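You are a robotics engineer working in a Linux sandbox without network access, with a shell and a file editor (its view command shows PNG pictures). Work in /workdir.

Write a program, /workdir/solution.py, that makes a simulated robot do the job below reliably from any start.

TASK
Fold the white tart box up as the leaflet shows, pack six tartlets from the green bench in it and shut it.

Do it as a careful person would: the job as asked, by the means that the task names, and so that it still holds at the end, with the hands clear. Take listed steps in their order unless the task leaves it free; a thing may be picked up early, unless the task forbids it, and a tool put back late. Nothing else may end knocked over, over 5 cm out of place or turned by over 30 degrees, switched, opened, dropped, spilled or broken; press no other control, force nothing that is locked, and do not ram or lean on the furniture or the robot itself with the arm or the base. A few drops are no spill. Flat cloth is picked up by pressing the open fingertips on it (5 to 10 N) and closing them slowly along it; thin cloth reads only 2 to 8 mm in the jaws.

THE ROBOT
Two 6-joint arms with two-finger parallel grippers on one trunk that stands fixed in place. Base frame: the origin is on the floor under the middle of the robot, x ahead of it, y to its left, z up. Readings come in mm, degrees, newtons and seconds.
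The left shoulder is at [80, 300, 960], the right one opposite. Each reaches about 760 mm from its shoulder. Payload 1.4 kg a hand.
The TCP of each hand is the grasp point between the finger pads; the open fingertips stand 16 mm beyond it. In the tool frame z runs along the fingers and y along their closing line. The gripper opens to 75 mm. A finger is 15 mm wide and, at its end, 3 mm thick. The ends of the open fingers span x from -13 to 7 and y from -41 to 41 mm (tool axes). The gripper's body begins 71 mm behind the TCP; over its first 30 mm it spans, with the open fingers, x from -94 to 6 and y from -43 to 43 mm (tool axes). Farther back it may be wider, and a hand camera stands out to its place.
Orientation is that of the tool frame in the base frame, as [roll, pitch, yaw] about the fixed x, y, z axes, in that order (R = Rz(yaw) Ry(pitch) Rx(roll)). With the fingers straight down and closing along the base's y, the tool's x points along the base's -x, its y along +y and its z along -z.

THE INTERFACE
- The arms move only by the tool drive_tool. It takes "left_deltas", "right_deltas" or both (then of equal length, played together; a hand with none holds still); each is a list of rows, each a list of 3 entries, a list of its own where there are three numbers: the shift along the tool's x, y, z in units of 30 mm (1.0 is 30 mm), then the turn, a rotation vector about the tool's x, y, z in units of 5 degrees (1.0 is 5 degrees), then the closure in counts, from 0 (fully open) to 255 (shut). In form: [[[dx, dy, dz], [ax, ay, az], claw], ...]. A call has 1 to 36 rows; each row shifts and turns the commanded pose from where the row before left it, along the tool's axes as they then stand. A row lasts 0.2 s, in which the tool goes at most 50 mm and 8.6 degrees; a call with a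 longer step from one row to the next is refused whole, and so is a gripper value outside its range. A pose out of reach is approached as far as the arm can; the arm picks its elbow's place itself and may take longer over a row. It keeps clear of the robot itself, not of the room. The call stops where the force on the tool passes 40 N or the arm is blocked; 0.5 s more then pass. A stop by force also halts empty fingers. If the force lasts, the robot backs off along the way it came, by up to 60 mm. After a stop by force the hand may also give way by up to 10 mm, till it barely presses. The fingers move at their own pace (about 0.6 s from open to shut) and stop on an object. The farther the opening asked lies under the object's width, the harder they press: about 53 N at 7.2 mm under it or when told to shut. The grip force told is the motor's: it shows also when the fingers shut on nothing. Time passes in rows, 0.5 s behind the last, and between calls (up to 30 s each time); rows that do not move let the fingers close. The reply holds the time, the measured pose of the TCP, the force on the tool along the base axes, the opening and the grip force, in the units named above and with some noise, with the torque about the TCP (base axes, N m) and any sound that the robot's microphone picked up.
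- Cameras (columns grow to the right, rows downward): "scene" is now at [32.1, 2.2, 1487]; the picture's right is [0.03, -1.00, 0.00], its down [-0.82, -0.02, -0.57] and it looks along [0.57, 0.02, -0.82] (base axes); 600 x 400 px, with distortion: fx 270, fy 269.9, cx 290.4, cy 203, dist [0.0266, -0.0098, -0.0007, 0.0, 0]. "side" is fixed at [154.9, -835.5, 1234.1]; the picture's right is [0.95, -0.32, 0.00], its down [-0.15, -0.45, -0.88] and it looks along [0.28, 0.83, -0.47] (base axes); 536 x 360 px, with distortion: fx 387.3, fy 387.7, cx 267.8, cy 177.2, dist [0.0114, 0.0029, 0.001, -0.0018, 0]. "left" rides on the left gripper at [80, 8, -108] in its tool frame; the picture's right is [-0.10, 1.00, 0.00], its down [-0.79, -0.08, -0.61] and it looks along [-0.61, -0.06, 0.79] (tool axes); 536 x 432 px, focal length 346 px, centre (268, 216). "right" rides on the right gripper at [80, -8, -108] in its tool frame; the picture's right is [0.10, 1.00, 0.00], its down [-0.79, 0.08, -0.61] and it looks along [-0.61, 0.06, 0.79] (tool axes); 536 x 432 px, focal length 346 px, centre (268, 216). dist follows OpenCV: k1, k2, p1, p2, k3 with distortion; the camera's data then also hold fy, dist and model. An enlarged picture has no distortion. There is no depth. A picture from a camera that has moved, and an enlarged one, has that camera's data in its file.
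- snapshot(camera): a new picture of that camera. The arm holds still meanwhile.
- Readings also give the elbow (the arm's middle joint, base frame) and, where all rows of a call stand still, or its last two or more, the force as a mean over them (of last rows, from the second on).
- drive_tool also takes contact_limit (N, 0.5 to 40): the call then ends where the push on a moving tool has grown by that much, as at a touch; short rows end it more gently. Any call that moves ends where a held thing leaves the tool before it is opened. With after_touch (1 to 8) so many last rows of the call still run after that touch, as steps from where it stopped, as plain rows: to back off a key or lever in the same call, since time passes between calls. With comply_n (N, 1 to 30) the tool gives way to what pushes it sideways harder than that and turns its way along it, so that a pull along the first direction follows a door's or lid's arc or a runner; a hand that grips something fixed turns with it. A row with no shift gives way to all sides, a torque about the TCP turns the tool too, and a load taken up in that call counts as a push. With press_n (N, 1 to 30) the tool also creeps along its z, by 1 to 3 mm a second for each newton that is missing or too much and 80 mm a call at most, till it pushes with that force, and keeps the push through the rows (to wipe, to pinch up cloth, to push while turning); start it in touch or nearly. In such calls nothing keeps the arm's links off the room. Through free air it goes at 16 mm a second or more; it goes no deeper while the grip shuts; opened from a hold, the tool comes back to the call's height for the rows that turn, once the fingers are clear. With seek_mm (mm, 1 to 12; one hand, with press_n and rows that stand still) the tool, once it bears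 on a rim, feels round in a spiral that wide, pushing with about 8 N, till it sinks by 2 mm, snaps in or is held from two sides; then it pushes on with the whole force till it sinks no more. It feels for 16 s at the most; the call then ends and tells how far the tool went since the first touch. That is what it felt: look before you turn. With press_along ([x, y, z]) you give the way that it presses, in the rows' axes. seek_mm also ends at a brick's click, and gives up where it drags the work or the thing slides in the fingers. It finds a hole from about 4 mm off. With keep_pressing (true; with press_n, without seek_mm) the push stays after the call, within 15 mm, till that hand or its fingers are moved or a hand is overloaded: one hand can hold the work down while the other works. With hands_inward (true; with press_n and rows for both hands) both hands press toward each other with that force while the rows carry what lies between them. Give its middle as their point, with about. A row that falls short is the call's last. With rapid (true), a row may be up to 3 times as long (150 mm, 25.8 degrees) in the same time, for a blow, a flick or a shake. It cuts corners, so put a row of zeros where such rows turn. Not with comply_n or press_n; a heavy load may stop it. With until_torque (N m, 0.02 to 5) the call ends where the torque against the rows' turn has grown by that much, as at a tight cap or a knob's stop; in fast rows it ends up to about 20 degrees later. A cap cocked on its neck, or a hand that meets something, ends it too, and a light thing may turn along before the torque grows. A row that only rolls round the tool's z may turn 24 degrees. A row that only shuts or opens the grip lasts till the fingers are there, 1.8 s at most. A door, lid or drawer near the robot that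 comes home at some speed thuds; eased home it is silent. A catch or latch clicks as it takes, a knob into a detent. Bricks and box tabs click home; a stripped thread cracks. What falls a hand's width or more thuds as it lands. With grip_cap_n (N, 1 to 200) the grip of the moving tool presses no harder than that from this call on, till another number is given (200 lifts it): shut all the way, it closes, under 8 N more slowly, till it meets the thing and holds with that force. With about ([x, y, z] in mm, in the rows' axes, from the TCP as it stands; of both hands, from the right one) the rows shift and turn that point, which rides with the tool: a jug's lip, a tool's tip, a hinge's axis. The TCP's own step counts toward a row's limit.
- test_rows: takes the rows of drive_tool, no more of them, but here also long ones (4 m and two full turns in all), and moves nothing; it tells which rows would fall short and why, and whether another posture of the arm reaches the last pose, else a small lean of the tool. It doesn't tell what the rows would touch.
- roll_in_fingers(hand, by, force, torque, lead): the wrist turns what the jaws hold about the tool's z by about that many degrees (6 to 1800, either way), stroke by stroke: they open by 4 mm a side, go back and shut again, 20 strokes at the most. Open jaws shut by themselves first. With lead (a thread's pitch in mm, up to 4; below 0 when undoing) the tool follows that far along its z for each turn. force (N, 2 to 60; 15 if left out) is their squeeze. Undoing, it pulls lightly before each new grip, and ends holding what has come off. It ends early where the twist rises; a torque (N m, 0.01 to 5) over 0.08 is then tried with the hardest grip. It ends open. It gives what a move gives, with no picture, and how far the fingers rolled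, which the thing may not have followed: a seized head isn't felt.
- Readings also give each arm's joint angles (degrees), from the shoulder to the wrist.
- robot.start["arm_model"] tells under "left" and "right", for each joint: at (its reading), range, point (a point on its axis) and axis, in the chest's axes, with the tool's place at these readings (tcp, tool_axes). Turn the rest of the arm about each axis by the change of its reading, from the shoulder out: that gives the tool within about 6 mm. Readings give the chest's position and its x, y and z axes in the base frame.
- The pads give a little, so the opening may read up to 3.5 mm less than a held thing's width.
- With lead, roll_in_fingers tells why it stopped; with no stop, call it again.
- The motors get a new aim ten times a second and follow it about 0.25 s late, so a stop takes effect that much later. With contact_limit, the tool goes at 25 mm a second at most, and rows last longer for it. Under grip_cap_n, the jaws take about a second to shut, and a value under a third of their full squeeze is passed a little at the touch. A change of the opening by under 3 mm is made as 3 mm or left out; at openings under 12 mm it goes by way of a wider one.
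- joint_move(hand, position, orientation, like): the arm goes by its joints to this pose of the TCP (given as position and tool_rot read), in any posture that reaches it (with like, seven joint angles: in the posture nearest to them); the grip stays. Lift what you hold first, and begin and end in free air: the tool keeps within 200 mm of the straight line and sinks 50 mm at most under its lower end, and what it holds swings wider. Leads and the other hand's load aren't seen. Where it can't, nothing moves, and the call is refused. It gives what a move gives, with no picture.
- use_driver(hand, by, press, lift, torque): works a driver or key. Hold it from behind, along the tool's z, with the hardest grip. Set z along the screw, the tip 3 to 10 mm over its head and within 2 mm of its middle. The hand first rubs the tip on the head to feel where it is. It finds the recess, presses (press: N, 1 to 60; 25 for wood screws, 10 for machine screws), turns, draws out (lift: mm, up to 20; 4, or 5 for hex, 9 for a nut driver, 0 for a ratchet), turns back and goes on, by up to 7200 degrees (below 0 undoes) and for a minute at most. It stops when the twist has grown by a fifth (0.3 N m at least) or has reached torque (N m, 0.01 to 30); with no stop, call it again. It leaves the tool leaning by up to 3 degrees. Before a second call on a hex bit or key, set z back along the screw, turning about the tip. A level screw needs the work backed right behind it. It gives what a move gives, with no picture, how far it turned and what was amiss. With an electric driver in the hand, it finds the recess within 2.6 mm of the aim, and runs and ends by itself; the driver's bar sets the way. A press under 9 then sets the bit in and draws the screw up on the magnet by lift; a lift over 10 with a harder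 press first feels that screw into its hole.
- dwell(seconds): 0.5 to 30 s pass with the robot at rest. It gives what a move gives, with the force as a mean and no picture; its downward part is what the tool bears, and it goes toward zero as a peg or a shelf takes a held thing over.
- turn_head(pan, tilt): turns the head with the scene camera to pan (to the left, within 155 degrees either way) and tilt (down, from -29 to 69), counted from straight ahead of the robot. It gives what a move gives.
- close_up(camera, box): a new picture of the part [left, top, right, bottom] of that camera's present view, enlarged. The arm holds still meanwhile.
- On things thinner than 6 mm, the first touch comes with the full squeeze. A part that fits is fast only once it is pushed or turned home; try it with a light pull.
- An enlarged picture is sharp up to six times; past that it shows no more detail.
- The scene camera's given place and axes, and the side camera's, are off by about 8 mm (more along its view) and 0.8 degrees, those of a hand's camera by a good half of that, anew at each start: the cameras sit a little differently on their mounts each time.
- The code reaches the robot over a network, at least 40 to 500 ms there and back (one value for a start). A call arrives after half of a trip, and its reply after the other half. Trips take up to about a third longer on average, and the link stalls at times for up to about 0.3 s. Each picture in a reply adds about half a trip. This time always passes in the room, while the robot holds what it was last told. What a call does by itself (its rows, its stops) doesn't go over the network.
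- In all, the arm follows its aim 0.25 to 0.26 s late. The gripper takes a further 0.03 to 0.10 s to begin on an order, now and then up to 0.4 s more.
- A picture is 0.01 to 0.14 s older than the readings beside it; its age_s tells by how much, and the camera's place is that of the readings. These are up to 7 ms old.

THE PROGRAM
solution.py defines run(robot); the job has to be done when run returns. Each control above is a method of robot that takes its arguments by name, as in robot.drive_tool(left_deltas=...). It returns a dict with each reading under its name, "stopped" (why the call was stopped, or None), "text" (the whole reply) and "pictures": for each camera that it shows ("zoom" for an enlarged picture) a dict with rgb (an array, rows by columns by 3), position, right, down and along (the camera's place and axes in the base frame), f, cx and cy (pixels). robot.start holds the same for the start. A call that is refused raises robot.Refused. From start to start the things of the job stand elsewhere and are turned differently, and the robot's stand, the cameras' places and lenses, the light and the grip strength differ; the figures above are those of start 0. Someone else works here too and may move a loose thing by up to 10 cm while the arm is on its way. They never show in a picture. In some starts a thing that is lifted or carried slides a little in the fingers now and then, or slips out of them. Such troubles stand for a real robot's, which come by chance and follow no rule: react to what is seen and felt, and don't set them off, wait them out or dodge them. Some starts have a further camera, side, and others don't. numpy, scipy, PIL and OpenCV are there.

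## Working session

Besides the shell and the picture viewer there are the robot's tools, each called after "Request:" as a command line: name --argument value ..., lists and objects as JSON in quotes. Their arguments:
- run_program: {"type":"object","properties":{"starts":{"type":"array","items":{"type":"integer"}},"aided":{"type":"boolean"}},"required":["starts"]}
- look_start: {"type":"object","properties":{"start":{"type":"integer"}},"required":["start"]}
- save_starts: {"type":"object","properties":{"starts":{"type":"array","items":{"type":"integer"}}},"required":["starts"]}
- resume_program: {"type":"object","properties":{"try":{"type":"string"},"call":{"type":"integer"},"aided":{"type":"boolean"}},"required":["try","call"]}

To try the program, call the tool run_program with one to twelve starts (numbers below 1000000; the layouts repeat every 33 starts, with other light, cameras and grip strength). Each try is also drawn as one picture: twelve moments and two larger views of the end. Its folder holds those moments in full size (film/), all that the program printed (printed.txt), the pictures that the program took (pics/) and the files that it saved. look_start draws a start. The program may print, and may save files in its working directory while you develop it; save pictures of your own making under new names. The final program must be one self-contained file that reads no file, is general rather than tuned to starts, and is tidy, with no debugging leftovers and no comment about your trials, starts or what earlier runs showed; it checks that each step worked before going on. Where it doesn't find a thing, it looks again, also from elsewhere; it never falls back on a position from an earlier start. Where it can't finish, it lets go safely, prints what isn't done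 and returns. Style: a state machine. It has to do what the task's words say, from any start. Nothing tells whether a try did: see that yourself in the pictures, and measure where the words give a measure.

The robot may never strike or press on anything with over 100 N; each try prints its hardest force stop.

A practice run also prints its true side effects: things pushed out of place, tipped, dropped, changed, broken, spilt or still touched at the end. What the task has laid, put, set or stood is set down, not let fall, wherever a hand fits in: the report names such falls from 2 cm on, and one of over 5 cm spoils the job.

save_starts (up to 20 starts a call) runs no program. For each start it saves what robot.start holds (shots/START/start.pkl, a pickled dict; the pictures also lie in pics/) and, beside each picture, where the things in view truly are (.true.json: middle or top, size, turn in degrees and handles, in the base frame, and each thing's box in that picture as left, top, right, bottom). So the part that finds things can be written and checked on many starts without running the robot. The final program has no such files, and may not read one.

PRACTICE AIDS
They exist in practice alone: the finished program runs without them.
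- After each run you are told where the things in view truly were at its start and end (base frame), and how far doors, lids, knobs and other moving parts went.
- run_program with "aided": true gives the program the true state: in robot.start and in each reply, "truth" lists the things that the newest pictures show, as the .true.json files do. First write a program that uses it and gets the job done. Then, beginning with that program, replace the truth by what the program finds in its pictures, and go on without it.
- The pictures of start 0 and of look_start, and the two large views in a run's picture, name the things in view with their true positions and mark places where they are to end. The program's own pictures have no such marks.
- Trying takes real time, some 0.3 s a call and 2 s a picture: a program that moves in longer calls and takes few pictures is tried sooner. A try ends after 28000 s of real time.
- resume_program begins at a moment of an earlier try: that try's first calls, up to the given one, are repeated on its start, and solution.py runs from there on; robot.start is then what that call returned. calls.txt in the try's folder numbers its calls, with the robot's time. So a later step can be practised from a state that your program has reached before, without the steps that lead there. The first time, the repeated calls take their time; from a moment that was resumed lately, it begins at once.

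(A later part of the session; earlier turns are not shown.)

```bash
cd /workdir; cat src/c_eyes.py
```

```text
# ------------------------------------------------------------------ seeing the box

NAMES = list(PANELS)
CARRIES = np.array([[other in hanging_on(name) for other in NAMES] for name in NAMES])
CHART_CORNER = np.array([-170, -200])
RIM_SPACING = 8.


def draw_chart():
    """The flat blank at a millimetre a cell; each cell holds the number of its panel, or -1."""
    chart = np.full((530, 340), -1, np.int16)
    for index, name in enumerate(NAMES):
        cv2.fillPoly(chart, [np.round((OUTLINES[name][:, :2] - CHART_CORNER) * 8).astype(np.int32)], index, shift=3)
    return chart


CHART = draw_chart()


def panel_at(points):
    cells = np.clip(points[..., :2] - CHART_CORNER + .5, 0, np.array(CHART.shape[::-1]) - 1).astype(int)
    return CHART[cells[..., 1], cells[..., 0]]


def rim_marks():
    """Points round each panel: the panel, the point, the way along the rim, the way out, and the panel across a crease."""
    marks = []
    for index, name in enumerate(NAMES):
        outline = OUTLINES[name]
        for a, b in zip(outline, np.roll(outline, -1, 0)):
            length, along = np.linalg.norm(b - a), unit(b - a)
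            out = cross(along, UP) * np.sign(cv2.contourArea(outline[:, :2].astype(np.float32), True))
            count = round((length - 4) / RIM_SPACING)
            for t in np.arange(count) + .5:
                point = a + along * (2 + t * (length - 4) / count)
                other = panel_at(point + 2 * out)
                joined = other >= 0 and (PANELS[name][0] == NAMES[other] or PANELS[NAMES[other]][0] == name)
                marks.append((index, point, along, out, other if joined else -1))
    return [np.array(column) for column in zip(*marks)]


RIM_PANEL, RIM_POINT, RIM_ALONG, RIM_OUT, RIM_JOINED = rim_marks()


def camera_pose(picture):
    return pose(picture['position'], frame(picture['along'], picture['right']))


def sample(image, uv):
    uv = np.asarray(uv, np.float32)
    flat = uv.reshape(-1, uv.shape[-2], 2)
    return cv2.remap(image, flat, None, cv2.INTER_LINEAR).reshape(uv.shape[:-1] + image.shape[2:])


def nudged(T, step):
    """A pose shifted and turned about its own origin, both along the base's axes."""
    return pose(T[:3, 3] + step[:3], from_rotvec(step[3:6]) @ T[:3, :3])


def offset(A, B):
    """The step that nudges A onto B."""
    return np.r_[B[:3, 3] - A[:3, 3], rotvec(B[:3, :3] @ A[:3, :3].T)]


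def crowding(uv, way, spacing, darkening):
    """How many rims lie on the same edge of the picture as each rim point."""
    i, j = cKDTree(uv).query_pairs(np.percentile(spacing, 90) + 1, output_type='ndarray').T
    step, facing = uv[j] - uv[i], (way[i] * way[j]).sum(1)
    beside, ahead = (step * way[i]).sum(1), (step[:, 0] * way[i, 1] - step[:, 1] * way[i, 0]) / spacing[i, 0]
    share = np.clip(2 - np.abs(beside) / 2.5, 0, 1) * np.clip(1 - np.abs(ahead), 0, 1)
    share *= (np.abs(facing) > .9) & (facing * darkening[i] * darkening[j] >= 0)
    return 1 + np.bincount(np.r_[i, j], np.r_[share, share], len(uv))


class Lens:
    """Where a camera stands and how it maps points to pixels."""

    def __init__(self, picture, camera):
        self.camera, self.f, self.centre = camera, picture['f'], np.array([picture['cx'], picture['cy']])
        self.size = np.array(picture['rgb'].shape[1::-1])

    def project(self, points):
        local = (points - self.camera[:3, 3]) @ self.camera[:3, :3]
        return self.centre + self.f * local[..., :2] / np.maximum(local[..., 2:], 1)


class View(Lens):
    """A picture without distortion."""

    def __init__(self, picture, camera):
        super().__init__(picture, camera)
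        colour = cv2.GaussianBlur(picture['rgb'].astype(np.float32), (0, 0), .9) + 8
        light = colour.min(2)
        self.colour = np.log(colour)
        self.slope = np.dstack(np.gradient(light)[::-1]) / cv2.blur(cv2.dilate(light, np.ones((11, 11))), (5, 5))[..., None]
        self.open = np.zeros(light.shape, np.float32)
        self.open[4:-4, 4:-4] = 1

    def plan(self, xs, ys, height):
        """How green, how red and how light a level grid of points is, and whether each is in sight."""
        uv = self.project(np.stack(np.meshgrid(xs, ys, height, indexing='ij'), -1)[:, :, 0])
        red, green, blue = sample(self.colour, uv).transpose(2, 0, 1)
        return green - (red + blue) / 2, red - green, green, sample(self.open, uv) > .5

    def hide(self, balls):
        for *middle, radius in balls:
            depth = (middle - self.camera[:3, 3]) @ self.camera[:3, 2]
            if depth > radius:
                cv2.circle(self.open, self.project(np.array(middle)).astype(int).tolist(), int(self.f * (radius + 7) / depth), 0, -1)

    def rims(self, box):
        """The points of the box's rims that this camera sees, and how each of them should look."""
        motions = np.array([box.panel(name) for name in NAMES])
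        turns, places, eye = motions[:, :3, :3], motions[:, :3, 3], self.camera[:3, 3]
        points, along, out = (np.einsum('nij,nj->ni', turns[RIM_PANEL], v) for v in (RIM_POINT, RIM_ALONG, RIM_OUT))
        points, normal = points + places[RIM_PANEL], turns[RIM_PANEL, :, 2]
        back = eye - points
        back /= np.linalg.norm(back, axis=1)[:, None]
        across = np.cross(along, back)
        length = np.linalg.norm(across, axis=1)
        across *= (np.sign((across * out).sum(1) + 1e-9) / length)[:, None]
        face = normal * np.sign((normal * back).sum(1))[:, None] * CARD / 2
        eyes = np.einsum('pji,pj->pi', turns, eye - places)

        def pierced(targets):
            """How far before the targets their lines of sight pass through each panel; -inf where they miss it."""
            rays = (targets - eye) @ turns
            part = (CARD / 2 - eyes[:, 2:]) / (rays[..., 2] + 1e-9)
            hit = panel_at(eyes[:, None] + rays * part[..., None]) == np.arange(len(NAMES))[:, None]
            hit[RIM_PANEL, np.arange(len(targets))] = False
            return np.where(hit, (1 - part) * np.linalg.norm(targets - eye, axis=1), -np.inf).max(0)

        beside = pierced(points + 4 * across)
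        cut, backed = RIM_JOINED < 0, beside > -np.inf
        folded = (normal * turns[RIM_JOINED, :, 2]).sum(1) < cos(30)
        seen = (pierced(points + face - across) < 2.5) & (cut | folded) & ((beside < 4) | ~cut)
        edge_on = (out * back).sum(1) > .4
        kinds = [(seen & ~backed, 1, 1, 1.), (seen & backed & cut & edge_on, 1, 1, .8), (seen & backed & cut & edge_on, -1, -1, .8),
                 (seen & backed & cut & ~edge_on, 1, 0, .6), (seen & backed & ~cut, 1, 0, .25)]
        index = np.concatenate([np.flatnonzero(kind[0]) for kind in kinds])
        side, darkening, weight = np.repeat([kind[1:] for kind in kinds], [kind[0].sum() for kind in kinds], axis=0).T
        points = points[index] + face[index] * side[:, None]
        uv = self.project(points)
        way = self.project(points + RIM_SPACING * along[index]) - uv
        spacing = np.linalg.norm(way, axis=1)[:, None]
        way = np.c_[way[:, 1], -way[:, 0]] / spacing
        way *= np.sign(((self.project(points + across[index]) - uv) * way).sum(1))[:, None]
        weight = weight * length[index] / crowding(uv, way, spacing, darkening)
        return dict(panel=RIM_PANEL[index], points=points, uv=uv, way=way, darkening=darkening, weight=weight)

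    def contrast(self, rims, steps):
        """How well, from 0 to 1, the picture shows each rim point so many pixels farther out."""
        spots = rims['uv'][:, None] + rims['way'][:, None] * np.asarray(steps)[:, None]
        fall = -(sample(self.slope, spots) * rims['way'][:, None]).sum(2)
        sign = rims['darkening'][:, None]
        fall = np.maximum(np.where(sign == 0, np.abs(fall), sign * fall), 0)
        return fall / (fall + np.where(sign == 0, .022, .04)) * sample(self.open, spots)

    def agreement(self, box, slack=2):
        """How much of the box the picture bears out, and how much of it should show."""
        rims = self.rims(box)
        weight = rims['weight'] * sample(self.open, rims['uv'])
        return weight @ (self.contrast(rims, np.arange(-slack, slack + 1)).max(1) - .35), weight.sum()

    def shifted(self, box, reach):
        """The best agreement that a shift of the box over the bench gives, and the box so shifted."""
        rims = {key: value[::2] for key, value in self.rims(box).items()}
        angle, wide = np.degrees(np.arctan2(rims['way'][:, 1], rims['way'][:, 0])), np.ones((5, 5), np.uint8)
        steps = np.arange(-reach, reach + 1, min(4, 3.5 * np.linalg.norm(box.place[:3, 3] - self.camera[:3, 3]) / self.f + .8))
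        moves = np.stack(np.meshgrid(steps, steps, 0.), -1).reshape(-1, 3)
        total = np.zeros(len(moves))
        for sector in range(0, 360, 30):
            chosen = (np.abs(wrap(angle - sector)) <= 15) & (rims['darkening'] > 0)
            if chosen.any():
                fall = cv2.dilate(np.maximum(self.slope @ -heading(sector)[:2].astype(np.float32), 0), wide)
                votes = (fall / (fall + .04) - .35) * self.open
                total += sample(votes, self.project(rims['points'][chosen] + moves[:, None])) @ rims['weight'][chosen]
        return total.max(), box.moved(shift(*moves[total.argmax()]) @ box.place)

    def fit(self, box, expected, spread, ranges=(8, 6, 4, 3, 2, 2)):
        """Draws the box onto the picture's edges. spread: how far the six of its place and each angle may be from the expected."""
        for reach in ranges:
            rims = self.rims(box)
            steps = np.arange(-reach - 1, reach + 1.1, .5)
            contrast = self.contrast(rims, steps)
            peaks = (contrast[:, 1:-1] >= contrast[:, :-2]) & (contrast[:, 1:-1] > contrast[:, 2:])
            at = (peaks * contrast[:, 1:-1] * (1 - .3 * (steps[1:-1] / (reach + 1)) ** 2)).argmax(1)
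            before, peak, after = (contrast[np.arange(len(at)), at + i] for i in range(3))
            miss = steps[at + 1] + np.clip((before - after) / np.minimum(before - 2 * peak + after, -1e-6), -1, 1) / 4
            trust = rims['weight'] * np.clip(peak - .3, 0, .5) * peaks.any(1) * (contrast[:, 1:-1].max(1) > 0)
            points = rims['points']
            ways = [np.tile(axis, (len(points), 1)) for axis in np.eye(3)]
            ways += [np.radians(np.cross(axis, points - box.place[:3, 3])) for axis in np.eye(3)]
            for index, name in enumerate(NAMES[1:], 1):
                crease = box.crease(name)
                ways.append(np.radians(np.cross(points - crease[:3, 3], crease[:3, 1])) * CARRIES[index, rims['panel'], None])
            slopes = ((self.project(points + np.array(ways)) - rims['uv']) * rims['way']).sum(2).T
            astray = np.r_[offset(box.place, expected.place), [expected.angles[name] - box.angles[name] for name in NAMES[1:]]]
            step = np.zeros(len(spread))
            for softness in reach, reach / 2, reach / 3, reach / 3:
                weights = trust / (1 + ((miss - slopes @ step) / softness) ** 2) / (reach / 2) ** 2
                doubt = np.linalg.inv(slopes.T * weights @ slopes + np.diag(spread ** -2.))
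                step = doubt @ (slopes.T * weights @ miss + astray / spread ** 2)
            box = Box(nudged(box.place, step), {name: box.angles[name] + more for name, more in zip(NAMES[1:], step[6:])})
        return box, doubt
```

```bash
cd /workdir; cat src/e_sight.py
```

```text
# ------------------------------------------------------------------ finding things

FILLING_HEIGHT = 15.
TARTLET = np.array([(r * cos(a), r * sin(a), z) for r, z in ((19.2, 0), (23.7, 16)) for a in range(0, 360, 6)])
HEAD_VIEWS = [(-5, 58), (6, 54), (-16, 61)]
FLAT = np.r_[60, 60, 60, 8, 8, 8, np.full(len(NAMES) - 1, .01)]
# How far, in mm and degrees, the robot may be from its drawings: the scene camera, and an arm's joints, foot and camera.
SCENE_SPREAD = np.array([6, 6, 9, .6, .6, .6])
ARM_SPREAD = np.array([1, 1, 1, 2.5, 2.5, 2.5, 5, 5, 5, .5, .5, .5, 4, 4, 4, .5, .5, .5])
TRUNK_SAG = np.array([0, 0, 0, 0, -.8, 0])


def small_move(step):
    return nudged(np.eye(4), step)


def mounting(hand, step):
    return nudged(shift(*arm_base(hand)), step + TRUNK_SAG) @ shift(*-arm_base(hand))


def in_hand_view(uv):
    """Which pixels of a hand's camera the shut fingers leave free."""
    u, v = uv[..., 0], uv[..., 1]
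    return (u > 0) & (u < 536) & (v > 0) & (v < 335) & (np.abs(u - 268) > np.minimum((v - 148) * .74, 130))


def green_level(greenness, seen):
    """The greenness that parts the bench from all else."""
    return np.percentile(greenness[seen], 93) - .11


def blank_in(view):
    """The flat blank, roughly, from its outline against the bench."""
    greenness, _, light, seen = view.plan(PLAN_X, PLAN_Y, BENCH)
    green = greenness > green_level(greenness, seen)
    white = ~green & (light > np.median(light[green & seen]) - .1)
    image = np.pad(np.where(white, 1, -1) * seen, 60).astype(np.float32)
    found = []
    for yaw in range(0, 360, 3):
        inside = np.zeros((181, 181), np.uint8)
        for outline in OUTLINES.values():
            cv2.fillPoly(inside, [np.round((outline @ turn(UP, yaw).T)[:, 1::-1] / CELL + 90).astype(np.int32)], 1)
        band = cv2.dilate(inside, np.ones((9, 9))) - inside
        template = (inside / inside.sum() - band / band.sum()).astype(np.float32)
        _, score, _, (j, i) = cv2.minMaxLoc(cv2.matchTemplate(image, template, cv2.TM_CCORR))
        found.append((score, PLAN_X[0] + (i + 30) * CELL, PLAN_Y[0] + (j + 30) * CELL, yaw))
    return Box(lying(*max(found)[1:]))


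def tartlet_fit(view, foot, sink=.01):
    """Draws a tartlet onto the outline of its crust. Gives the middle of its foot, whose height may be off by sink."""
    crust, start = view.colour[..., 0] - view.colour[..., 2], foot
    ways, spread = np.array([heading(a)[:2] for a in range(0, 360, 10)]), np.array([20, 20, sink])
    for reach in np.array([8, 5, 3, 2]) * view.f / np.linalg.norm(foot - view.camera[:3, 3]):
        points = foot + TARTLET[(view.project(foot + TARTLET) @ ways.T).argmax(0)]
        uv, steps = view.project(points), np.arange(-reach - 2, reach + 2.1, .5)
        spots = uv[:, None] + ways[:, None] * steps[:, None]
        profile = sample(crust, spots)
        fall = np.maximum(profile[:, :-6] - profile[:, 6:], 0) * (profile[:, 6:] < np.percentile(profile, 25) + .35)
        fall *= sample(view.open, spots)[:, 3:-3] * (fall > .6 * fall.max(1)[:, None])
        miss = fall @ steps[3:-3] / (fall.sum(1) + 1e-6)
        slopes = ((view.project(points + np.eye(3)[:, None]) - uv) * ways).sum(2).T
        step = np.zeros(3)
        for softness in reach, reach / 2, reach / 3:
            weights = np.clip(fall.max(1) - .1, 0, .3) / (1 + ((miss - slopes @ step) / softness) ** 2)
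            step = np.linalg.solve(slopes.T * weights @ slopes + np.diag(spread ** -2.), slopes.T * weights @ miss + (start - foot) / spread ** 2)
        foot = foot + step
    return foot


def tartlets_in(view, xs, ys, ground=BENCH):
    """The middles (x, y) of the tartlets over a grid, found by their red fruit."""
    cell = xs[1] - xs[0]
    _, redness, _, seen = view.plan(xs, ys, ground + FILLING_HEIGHT)
    red = (seen & (redness > np.percentile(redness[seen], 20) + .57)).astype(np.float32)
    i, j = np.indices((2 * round(34 / cell) + 1,) * 2) - round(34 / cell)
    inner, outer = np.hypot(i, j) * cell < 19, (np.hypot(i, j) * cell > 28) & (np.hypot(i, j) * cell < 34)
    score = cv2.filter2D(red, -1, inner / inner.sum() - outer / outer.sum(), borderType=cv2.BORDER_CONSTANT)
    spots = []
    while score.max() > .25:
        i, j = np.unravel_index(score.argmax(), score.shape)
        spots.append(tartlet_fit(view, np.array([xs[i], ys[j], ground]))[:2])
        cv2.circle(score, (int(j), int(i)), round(34 / cell), 0, -1)
    return spots


def tartlet_balls(spots, ground=BENCH):
    ring = [(0, 0, 9, 11)] + [(14.5 * cos(a), 14.5 * sin(a), 9, 11) for a in range(0, 360, 45)]
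    return np.array([np.add([*spot, ground, 0], ball) for spot in spots for ball in ring]).reshape(-1, 4)


class Sight(Rig):
    """Keeps track of the box (self.box), the tartlets and the bench."""

    def __init__(self, robot):
        super().__init__(robot)
        self.eyes = {hand: invert(read_pose(robot.start, hand)) @ camera_pose(robot.start['pictures'][hand]) for hand in SIGN}
        self.eye_errors = dict.fromkeys(('scene', *SIGN), np.eye(4))
        self.box = self.before = self.head = None
        self.unsure, self.tartlets, self.head_turns = (), [], 0

    def things(self):
        card = np.vstack([box.points() for box in (self.box, self.before) if box] + [[0, 0, BENCH]])
        return np.vstack([np.c_[card, np.full(len(card), 2.)], tartlet_balls(self.tartlets)])

    def reach(self, arm, T, width):
        self.travel(arm, T, width, self.things())
        if arm.adrift:
            with suppress(self.robot.Refused):
                self.jump(arm, T)

    def park(self, arm):
        """Takes a hand out of the scene camera's way."""
        T = pose([245, 485 * SIGN[arm.hand], 955], frame(-UP, [-1, -.5 * SIGN[arm.hand], 0]))
        if apart(arm.aim, T)[0] > 30:
            self.reach(arm, T, arm.width)

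    def enlarge(self, points, margin):
        """A close-up by the scene camera of these points and what is round them."""
        uv = self.head.project(np.vstack([points + [x, y, 0] for x in (-margin, margin) for y in (-margin, margin)]))
        box = np.r_[np.maximum(uv.min(0), 0), np.minimum(uv.max(0), self.head.size)]
        picture = self.robot.close_up(camera='scene', box=box.tolist())['pictures']['zoom']
        view = View(picture, camera_pose(picture) @ self.eye_errors['scene'])
        for arm in self.left, self.right:
            view.hide(arm.balls(arm.pose, arm.opening))
        return view

    def overview(self):
        return self.enlarge(np.array([[x, y, BENCH] for x in (240, 780) for y in (-650, 400)]), 20)

    def flat_fit(self, view, box, reach, turns):
        """The flat blank as a camera sees it, how doubtful that is, and how well it agrees."""
        _, box = max((view.shifted(box.moved(box.place @ spin(UP, yaw)), reach) for yaw in turns), key=lambda found: found[0])
        box, doubt = view.fit(box, box, FLAT, (12, 8, 6, 4, 3, 2, 2))
        agreed, shown = view.agreement(box)
        return box, doubt[:6, :6], agreed / (shown + 10)

    def aim_head(self):
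        """Turns the head to the next of its views of the bench."""
        pan, tilt = HEAD_VIEWS[self.head_turns % len(HEAD_VIEWS)]
        self.head_turns += 1
        self.take(self.robot.turn_head(pan=pan, tilt=tilt))
        picture = self.robot.snapshot(camera='scene')['pictures']['scene']
        self.head = Lens(picture, camera_pose(picture))

    def find_blank(self):
        rough = blank_in(self.overview())
        view = self.enlarge(rough.points(), 35)
        box, doubt, agreement = self.flat_fit(view, rough, 24, (-3, 0, 3))
        log('blank', rough.place[:2, 3], bearing(rough.place[:, 0]), offset(rough.place, box.place), agreement * 100)
        if agreement < .3:
            raise Setback('the flat box is not to be seen')
        self.box = Box(levelled(box.place))
        self.sightings = [('scene', view.camera @ invert(self.eye_errors['scene']), view.camera, box.place, doubt)]
        self.adjust()
        self.chart_bench()

    def adjust(self):
        """Finds the blank's place and the errors of the cameras and the arms that best explain all sightings of the blank."""
        start, spread = self.box.place, np.r_[100, 100, 30, SCENE_SPREAD, ARM_SPREAD, ARM_SPREAD]

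        def unpack(x):
            return nudged(start, np.r_[x[:2], 0, 0, 0, x[2]]), small_move(x[3:9]), {'left': x[9:27], 'right': x[27:]}

        def misses(x):
            place, scene, arms = unpack(x)
            rows = []
            for (name, read, assumed, seen, _), scale in zip(self.sightings, scales):
                camera = read @ scene if name == 'scene' else (
                    mounting(name, arms[name][6:12]) @ forward(name, read + arms[name][:6]) @ self.eyes[name] @ small_move(arms[name][12:]))
                miss = scale @ offset(seen, assumed @ invert(camera) @ place)
                rows.append(miss / (1 + miss @ miss / 40) ** .4)
            return np.concatenate(rows + [x / spread])

        play = np.diag([.8, .8, .8, .15, .15, .15]) ** 2
        scales = [np.linalg.inv(np.linalg.cholesky(doubt + play / (25 if name == 'scene' else 1))) for name, *_, doubt in self.sightings]
        result = least_squares(misses, np.zeros(len(spread)), x_scale=spread, ftol=1e-4)
        place, self.eye_errors['scene'], arms = unpack(result.x)
        self.box = Box(place)
        for arm in self.left, self.right:
            errors = arms[arm.hand]
            arm.offsets, arm.mount, self.eye_errors[arm.hand] = errors[:6], mounting(arm.hand, errors[6:12]), small_move(errors[12:])
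        self.result = result

    def chart_bench(self):
        """Maps the green bench: its free top, its near edge, and the fence that the leaflet and the wall make behind it."""
        view = self.overview()
        greenness, _, _, seen = view.plan(PLAN_X, PLAN_Y, BENCH)
        green = cv2.medianBlur((seen & (greenness > green_level(greenness, seen))).astype(np.uint8), 3)
        top = green.copy()
        for outline in OUTLINES.values():
            cells = np.round((apply(self.box.place, outline)[:, 1::-1] - [PLAN_Y[0], PLAN_X[0]]) / CELL).astype(np.int32)
            cv2.polylines(cv2.fillPoly(top, [cells], 1), [cells], True, 1, 3)
        spots = tartlets_in(view, np.arange(180, 800, 2.), np.arange(-400, 500, 2.))
        for x, y in spots:
            cv2.circle(top, [round((y - PLAN_Y[0]) / CELL), round((x - PLAN_X[0]) / CELL)], round(42 / CELL), 1, -1)
        _, parts = cv2.connectedComponents(cv2.morphologyEx(top, cv2.MORPH_CLOSE, np.ones((3, 3))))
        top = parts == parts[tuple(np.round((self.box.place[:2, 3] - [PLAN_X[0], PLAN_Y[0]]) / CELL).astype(int))]
        columns = top.sum(0) * CELL > 150
        self.edge = np.median(PLAN_X[top.argmax(0)][columns]) + 8
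        self.bench = top & (PLAN_X > self.edge)[:, None]
        backs = np.where(columns & (PLAN_Y > -600), PLAN_X[len(PLAN_X) - 1 - top[::-1].argmax(0)], PLAN_X[-1])
        self.left.fence = self.right.fence = minimum_filter1d(median_filter(backs, 15), 9)
        self.find_tartlets()

    def on_bench(self, spot, margin):
        i, j = np.round((spot - [PLAN_X[0], PLAN_Y[0]]) / CELL).astype(int)
        cells = round(margin / CELL)
        return min(i, j) >= cells and self.bench[i - cells:i + cells + 1, j - cells:j + cells + 1].all()

    def find_tartlets(self):
        xs, ys = np.arange(self.edge - 20, 800, 1.5), np.arange(-350, PLAN_Y[self.bench.any(0)].max(), 1.5)
        view = self.enlarge(np.array([[x, y, BENCH] for x in xs[[0, -1]] for y in ys[[0, -1]]]), 10)
        self.tartlets = [spot for spot in tartlets_in(view, xs, ys, BENCH + 1) if self.on_bench(spot, 0)]

    def hand_view(self, arm):
        """A picture by a hand's camera, and the joints' readings that go with it."""
        picture = self.robot.snapshot(camera=arm.hand)['pictures'][arm.hand]
        q = inverse(arm.hand, camera_pose(picture) @ invert(self.eyes[arm.hand]))
        return View(picture, arm.place(q) @ self.eyes[arm.hand] @ self.eye_errors[arm.hand]), q

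    def viewpoints(self, arm, count):
        """Poses, as unlike each other as may be, from which a hand's camera sees much of the flat blank."""
        dice, eye, other = np.random.default_rng(self.head_turns), self.eyes[arm.hand], self.other(arm)
        lens, rim = Lens(self.robot.start['pictures'][arm.hand], eye), apply(self.box.place, RIM_POINT[RIM_JOINED < 0][::4])
        found = []
        for _ in range(6000):
            R = from_rotvec([*dice.normal(0, 30, 2), 0]) @ frame(-UP, heading(dice.uniform(0, 360)))
            target = apply(self.box.place, [dice.uniform(-60, 60), dice.uniform(-120, 220), 0])
            T = pose(target - R @ (eye[:3, 3] + dice.uniform(240, 420) * unit([-.45, 0, .89])), R)
            if T[2, 3] > BENCH + 70 and (R @ eye[:3, 2])[2] < -.6 and in_hand_view(lens.project(apply(invert(T), rim))).mean() > .5:
                if arm.room(T, 0, other) > 8 and arm.solve(T)[1] > -25 and arm.solve(T)[2] < 145:
                    found.append(arm.solve(T))
        chosen = found[:1]
        while len(chosen) < min(count, len(found)):
            chosen.append(found[cdist(found, chosen, w=[2, 2, 1, 1, 1, .4], metric='euclidean').min(1).argmax()])
        return [arm.place(q) for q in sorted(chosen, key=lambda q: q[5])]

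    def calibrate(self):
        """Lets each hand look at the blank from many sides, to learn where the hand truly is."""
        for arm in self.right, self.left:
            good = 0
            for T in self.viewpoints(arm, 11):
                try:
                    self.reach(arm, T, 0)
                except Setback:
                    continue
                self.take(self.robot.dwell(seconds=.6))
                view, q = self.hand_view(arm)
                view.open *= in_hand_view(np.stack(np.meshgrid(*map(np.arange, view.size)), -1))
                box, doubt, agreement = self.flat_fit(view, self.box, 20 if good > 2 else 56, (-2, 0, 2) if good > 2 else range(-6, 7, 2))
                if agreement > .3:
                    good += 1
                    self.sightings.append((arm.hand, q, view.camera, box.place, doubt))
                    if good < 5:
                        self.adjust()
            self.park(arm)
            if good < 6:
                raise Setback(f'the {arm.hand} camera did not see the box often enough')
        self.adjust()
        box, _, agreement = self.flat_fit(self.enlarge(self.box.points(), 35), self.box, 24, (0,))
        if agreement < .3 or apart(self.box.place, box.place)[0] > 4:
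            raise Setback('the box was moved while the hands looked at it')
        self.chart_bench()

    def expect(self, box, *unsure):
        """Notes what the box should be like after the coming move, and which of its angles are then to be measured."""
        self.before, self.box, self.unsure = self.before or self.box, box, tuple(dict.fromkeys(self.unsure + unsure))

    def match(self, view, guess, reach, turns, lifted):
        spread = np.r_[15, 15, (10, 5, 5) if lifted else (.7, .15, .15), 4, [12 if name in self.unsure else 2 for name in NAMES[1:]]]
        _, box = max((view.shifted(guess.moved(guess.place @ spin(UP, yaw)), reach) for yaw in turns), key=lambda found: found[0])
        for ranges in (8, 6, 4), (5, 4, 3, 2, 2):
            for name in self.unsure:
                ends = [state.angles[name] for state in (self.before, self.box)]
                trials = [box.bent({name: angle}) for angle in np.arange(max(min(ends) - 15, -12), max(ends) + 22, 2.5)]
                box = max(trials, key=lambda trial: view.agreement(trial)[0] - abs(trial.angles[name] - guess.angles[name]) / 60)
            settled = guess.bent({name: box.angles[name] for name in self.unsure})
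            box, _ = view.fit(box, settled.moved(guess.place if lifted else levelled(box.place)), spread, ranges)
        return (*view.agreement(box), box if lifted else box.moved(levelled(box.place)))

    def look(self, lifted=False):
        """Finds the box and its angles anew: first near where it should be, then farther off."""
        guesses = [box for box in (self.box, self.before) if box]
        for reach, turns in (28, (-4, 0, 4)), (132, range(-40, 41, 4)):
            view = self.enlarge(np.vstack([box.points() for box in guesses]), reach + 10)
            agreed, shown, box = max((self.match(view, guess, reach, turns, lifted) for guess in guesses), key=lambda found: found[0])
            self.report(view, box, agreed, shown, lifted)
            if agreed > .24 * (shown + 10):
                self.box, self.before, self.unsure = box, None, ()
                return
        raise Setback('the box cannot be made out')

    def confirm(self):
        """Makes sure, with a hand about to touch it, that the box still is where it was seen."""
        view = self.enlarge(self.box.points(), 38)
        agreed, shown, box = self.match(view, self.box, 28, (0,), False)
        self.report(view, box, agreed, shown, 'confirm')
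        distance, angle = apart(self.box.place, box.place)
        if shown > 40 and (agreed < .15 * shown or distance > 7 or angle > 4):
            raise Setback('the box is not where it was')
```

```bash
cd /workdir; cat src/f_hands.py src/j_job.py src/i_shut.py
```

```text
# ------------------------------------------------------------------ taking hold of the card


def along_panel(angle, depth, along=0., lean=0., flip=1):
    """In a crease's frame: the fingers lie along a panel that stands at this angle, their tips at depth from the crease."""
    return spin([0, -1, 0], angle) @ pose([depth, along, 0], turn(UP, lean) @ frame([-1, 0, 0], [0, flip, 0])) @ shift(z=-TIP)


def astride(tilt, inner, width, along, lean, flip):
    """In a crease's frame: one fingertip stands on the card at x = inner, and the hand is tipped inward about it."""
    return shift(inner, along, CARD / 2) @ spin([0, -1, 0], tilt) @ shift(width / 2) @ along_panel(90, 0, 0, lean, flip)


def jaws_at_edge(crease, span, slope, skew, overlap, choice):
    """Pose and opening of jaws at this slope that reach over the edge of a panel which still lies askew between them."""
    gap = overlap * np.tan(np.radians(skew))
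    across = shift(z=gap / 2 - span * sin(skew))
    return crease @ spin([0, -1, 0], slope) @ across @ along_panel(0, span * cos(skew) - overlap, *choice), gap


def leading_tip(inward, height, tilt, width, along, lean, flip):
    """In a crease's frame: the inner fingertip is at this place, and the fingers point inward by tilt."""
    return shift(-inward, along, height) @ spin([0, -1, 0], 90 - tilt) @ shift(z=-width / 2) @ along_panel(0, 0, 0, lean, flip)


class Hands(Sight):
    """Pressing on the box, pinching it and carrying it."""

    def standing(self, *spared):
        """Balls on the tartlets and on the card that stands off the bench, but for these panels."""
        card = self.box.points(spared)
        card = card[card[:, 2] > BENCH + 12]
        return np.vstack([np.c_[card, np.zeros(len(card))], tartlet_balls(self.tartlets)])

    def approach(self, arm, far, near, width, confirm=True):
        """Brings a hand by way of far to near, just short of the box."""
        self.reach(arm, far, width)
        if confirm:
            self.confirm()
        self.move(arm, near)
        self.settle(arm)

    def withdraw(self, arm, step):
        """Shifts the hand by as much of this step as the arm allows."""
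        for part in 1, .8, .6, .4, .2:
            T = shift(*np.multiply(step, part)) @ arm.aim
            if joint_room(arm.solve(T)) > 1 and arm.room(T, arm.width) > min(arm.room(arm.aim, arm.width), 1) - .4:
                return self.move(arm, T, push=(0, 0, 0), rest=0)

    def let_go(self, arm, width, step):
        self.move(arm, arm.aim, width=width, push=(0, 0, 0), rest=3, grip_cap_n=200, yielding=True)
        arm.way_down = None
        self.withdraw(arm, step)

    def check_pinch(self, arm, what, thickest=8):
        self.show(arm, 'pinch')
        if not 1 < arm.opening < thickest:
            raise Setback(f'the jaws did not close on the {what}')

    def plan_press(self, arm, spots, rival):
        """A pose of the shut hand with its fingertips on one of these spots, as upright as may be."""
        things = self.standing()

        def place(choice):
            spot, tilt, swing, roll = choice
            way = heading(bearing(spot - arm_base(arm.hand)) + swing) * sin(tilt) - UP * cos(tilt)
            return fingertips(spot, heading(roll), way)

        def score(choice):
            T = place(choice)
            room = min(arm.leeway([T, shift(z=45) @ T], 0, rival, things), (apply(T, hand_hull(0))[:, 2].min() - BENCH - 18) / 2)
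            return min(room, 10) - .12 * choice[1] if room > 3 else None

        return place(best([(spot, tilt, swing, roll) for spot in spots for tilt in (0, 15, 25, 35, 45)
                           for swing in (range(-90, 91, 30) if tilt else (0,)) for roll in range(0, 360, 30)], score, 'holding the box'))

    def press(self, arm, T, force, confirm=True):
        """Sets the shut fingertips down at T and pushes down."""
        self.approach(arm, shift(z=40) @ T, shift(z=9) @ T, 0, confirm)
        T = shift(z=-3) @ T
        self.move(arm, [T, (T, None, -force * UP)], step=5, rest=0)
        self.show(arm, 'press')

    def release(self, arm):
        self.move(arm, arm.aim, push=(0, 0, 0), rest=0)
        self.withdraw(arm, 45 * UP)

    def plan_grip(self, arms, walls, places):
        """An arm, and a pose in which it pinches one of these walls and can hold the box at places: (place, rival's balls)."""
        def place(choice):
            _, wall, *grip = choice
            return self.box.crease(wall) @ shift(-3 * (wall == 'front wall')) @ along_panel(self.box.angles[wall], 30, *grip)

        def score(choice):
            arm, T = choice[0], place(choice)
            room = arm.leeway([T, shift(z=50) @ T], 24, self.other(arm), tartlet_balls(self.tartlets))
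            for P, rival in places:
                room = min(room, arm.room(P @ invert(self.box.place) @ T, 3, rival)) if room > 3 else room
            return min(room, 12) - .03 * abs(choice[3]) - .01 * abs(choice[2]) if room > 3 else None

        choice = best([(arm, wall, along, lean, flip) for arm in arms for wall in walls for along in (-35, -18, 0, 18, 35)
                       for lean in (-50, -40, -30, -20, 20, 30, 40, 50) for flip in (1, -1)], score, 'holding the box')
        log('grip', choice[0].hand, choice[1:], score(choice))
        return choice[0], place(choice)

    def grip(self, arm, T):
        """Comes down on an upright wall and pinches it."""
        self.approach(arm, shift(z=50) @ T, shift(z=35) @ T, 24)
        self.move(arm, T, step=7)
        self.move(arm, T, width=0, rest=4)
        self.check_pinch(arm, 'wall', 13)

    def carry(self, arm, target):
        """Takes the box that the arm holds to target, just over the bench."""
        start, grip = self.box.place, invert(self.box.place) @ arm.aim
        self.expect(self.box.moved(target))
        self.move(arm, [shift(z=3) @ blend(start, target, t) @ grip for t in np.linspace(0, 1, 10)] + [target @ grip], step=15, twist=4)
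        arm.way_down = levelled(target) @ grip

    def bring(self, target, walls):
        """Carries the box to target by one of these walls, if it lies too far from there. Tells whether it did."""
        distance, angle = apart(self.box.place, target)
        if distance < 20 and angle < 7:
            return False
        arm, T = self.plan_grip((self.left, self.right), walls, [(blend(self.box.place, target, t), None) for t in (.5, 1)])
        self.grip(arm, T)
        self.carry(arm, target)
        self.let_go(arm, 24, 50 * UP)
        return True

# ------------------------------------------------------------------ the job as a state machine

State = namedtuple('State', 'goal reached action tries')


class Job(Shutting):
    """In each state the robot looks, and acts till it sees the state's goal reached; then it goes on to the next state."""

    def __init__(self, robot):
        super().__init__(robot)
        self.state, self.tries, self.surveyed, self.informed = 0, 0, False, False

    def states(self):
        def folding(name, least, action, tries):
            return State(f'folding the {name}', lambda: self.box.angles[name] >= least, action, tries)

        def slack_wings():
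            return [name for name in WINGS if self.box.angles[name] < 88]

        return [
            State('finding the box and the tartlets', lambda: self.surveyed, self.survey, 5),
            State('making room for the box', lambda: not any(map(self.in_the_way, self.tartlets)), self.make_room, 12),
            *[folding(name, 73, partial(self.raise_side, name), 12) for name in SIDES],
            *[folding(name, 68, partial(self.fold_front_ear, name), 6) for name in ('far front ear', 'near front ear')],
            folding('inner wall', 13, self.start_inner_wall, 6),
            State('locking the front wall', self.locked, self.roll_front, 5),
            *[folding(name, 78, partial(self.fold_back_ear, name), 6) for name in ('far back ear', 'near back ear')],
            folding('back wall', 30, self.raise_back, 5),
            State('folding the wings', lambda: not slack_wings(), lambda: self.fold_wings(slack_wings()), 6),
            folding('flap', 45, self.fold_flap, 6),
            State('packing the six tartlets', lambda: sum(map(self.seated, self.tartlets)) == 6, self.pack, 26),
            State('shutting the box', lambda: self.box.angles['back wall'] + self.box.angles['lid'] > 175, self.shut, 6),
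        ]

    def survey(self):
        self.aim_head()
        self.find_blank()
        self.calibrate()
        if len(self.tartlets) != 6:
            raise Setback('six tartlets are not to be seen')
        self.surveyed = True

    def observe(self):
        for arm in self.right, self.left:
            self.park(arm)
        if self.surveyed:
            self.look()
            self.find_tartlets()
            if self.locked():
                self.box = self.box.bent(LOCKED)
        self.informed = True

    def recover(self):
        """Sets down what the hands hold, lets go and backs off."""
        for arm in self.right, self.left:
            if arm.way_down is not None and arm.opening > 1:
                with suppress(Setback, self.robot.Refused):
                    self.move(arm, arm.way_down, push=(0, 0, 0), step=12, twist=4)
            if arm.pose[2, 3] < BENCH + 150:
                with suppress(Setback, self.robot.Refused):
                    arm.goal = arm.joints.copy()
                    self.let_go(arm, min(arm.opening + 12, OPEN), -50 * arm.aim[:3, 2])
            arm.way_down = None

    def work(self):
        states = self.states()
        while self.state < len(states):
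            state = states[self.state]
            if self.informed and state.reached():
                self.state, self.tries = self.state + 1, 0
                self.mark(state.goal)
            elif self.tries == state.tries:
                print('Not done:', '; '.join(state.goal for state in states[self.state:]))
                return
            else:
                self.tries += 1
                try:
                    if not self.informed:
                        self.observe()
                    if not state.reached():
                        self.informed = False
                        state.action()
                        self.observe()
                except (Setback, self.robot.Refused) as trouble:
                    print(f'Setback in {state.goal}: {trouble}')
                    self.trouble(trouble)
                    self.recover()
        print('The box is folded, packed and shut.')

# ------------------------------------------------------------------ shutting

SHUT = {'back wall': 89, 'lid': 91, 'flap': 88}
AJAR = {'back wall': 52, 'lid': 38}


class Shutting(Packing):
    """The right hand pushes the lid over, and the left one steers the flap in behind the front wall."""

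    def plan_tips(self, arm, crease, points, what, rival=None):
        """The best way to lead a fingertip through points (inward, height, tilt, opening) of a crease's frame."""
        def score(choice):
            room = arm.leeway([(crease @ leading_tip(*point, *choice), point[3]) for point in points], None, rival)
            return min(room, 10) - .1 * abs(choice[1]) - .05 * abs(choice[0]) if room > 3 else None

        choice = best([(along, lean, flip) for along in (0, -30, 30) for lean in (0, -12, 12, -24, 24, -36, 36) for flip in (1, -1)], score, what)
        log(what, choice, score(choice))
        return [crease @ leading_tip(*point, *choice) for point in points]

    def push_lid_over(self):
        left, right, back = self.left, self.right, self.box.crease('back wall')
        onward = -back[:3, 0]
        arc = [(45 * sin(a) - 4.4 * cos(a), 49.6 + 45 * cos(a) + 4.4 * sin(a), 45, 56) for a in (0, 15, 30, 45, 58, 70, 70)]
        path = self.plan_tips(right, back, [(-205, 130, 45, 56), (-150, 80, 45, 56), (-80, 90, 45, 56)] + arc, 'pushing the lid over')
        stop = self.plan_tips(left, self.box.crease('front wall'), [(-45, 70, 60, 0), (-20, 41, 60, 0), (-4, 39, 60, 0)],
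                              'backing the front wall', right.sweep(path, 56))
        self.approach(left, stop[0], stop[1], 0)
        self.move(left, stop[2], step=6)
        self.reach(right, path[0], 56)
        self.expect(self.box.bent({'back wall': 90, 'lid': 61}), 'back wall', 'lid')
        self.move(right, path[1:3], step=15)
        self.move(right, path[3], step=15, push=2 * onward)
        self.move(left, left.aim, push=-2 * onward)
        self.track(right, path[4:], 7, step=8)
        self.move(right, right.aim, push=right.push - onward * (right.push @ onward - .5))
        self.move(left, stop[0], push=(0, 0, 0), rest=0)
        self.show(right, 'over')

    def shut(self):
        left, right = self.left, self.right
        if self.bring(self.packing_place(), ['front wall']):
            return
        self.push_lid_over()
        self.look()
        self.mark('lid')
        front = self.box.crease('front wall')
        x, _, z = apply(invert(front) @ self.box.crease('flap') @ spin([0, -1, 0], self.box.angles['flap']), [22, 0, -CARD / 2])
        log('flap at', x, z)
        points = [(-x - 40, z + 30, 55, 0), (-x - 8, z + 8, 55, 0), (-x, z, 55, 0), (18, 97, 57, 0), (27, 90, 60, 0), (25, 78, 60, 0),
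                  (21, 68, 60, 0), (-25, 72, 60, 0), (-15, 110, 45, 0), (30, 100, 45, 0), (30, 58, 45, 0), (30, 51, 45, 0)]
        path = self.plan_tips(left, front, points, 'tucking the flap in', self.other(left))
        self.approach(left, path[0], path[1], 0, confirm=False)
        self.box = self.box.bent(AJAR)
        self.expect(self.box.bent(SHUT), 'back wall', 'lid')
        self.track(left, path[2:7], 7, step=6)
        self.show(left, 'tucked')
        self.track(right, [shift(z=-drop) @ right.aim for drop in (6, 12, 15)], 12)
        self.show(right, 'down')
        self.move(left, path[7], push=(0, 0, 0))
        self.move(left, path[8:10], step=15, rest=0)
        self.move(left, path[10], step=8)
        for depth in range(2, 26, 2):
            if left.pose[2, 3] < path[11][2, 3] + 1.5:
                break
            self.move(left, shift(z=-depth) @ path[10])
        self.show(left, 'pressed')
        self.move(right, right.aim @ shift(z=-50), push=(0, 0, 0))
        self.release(left)
```

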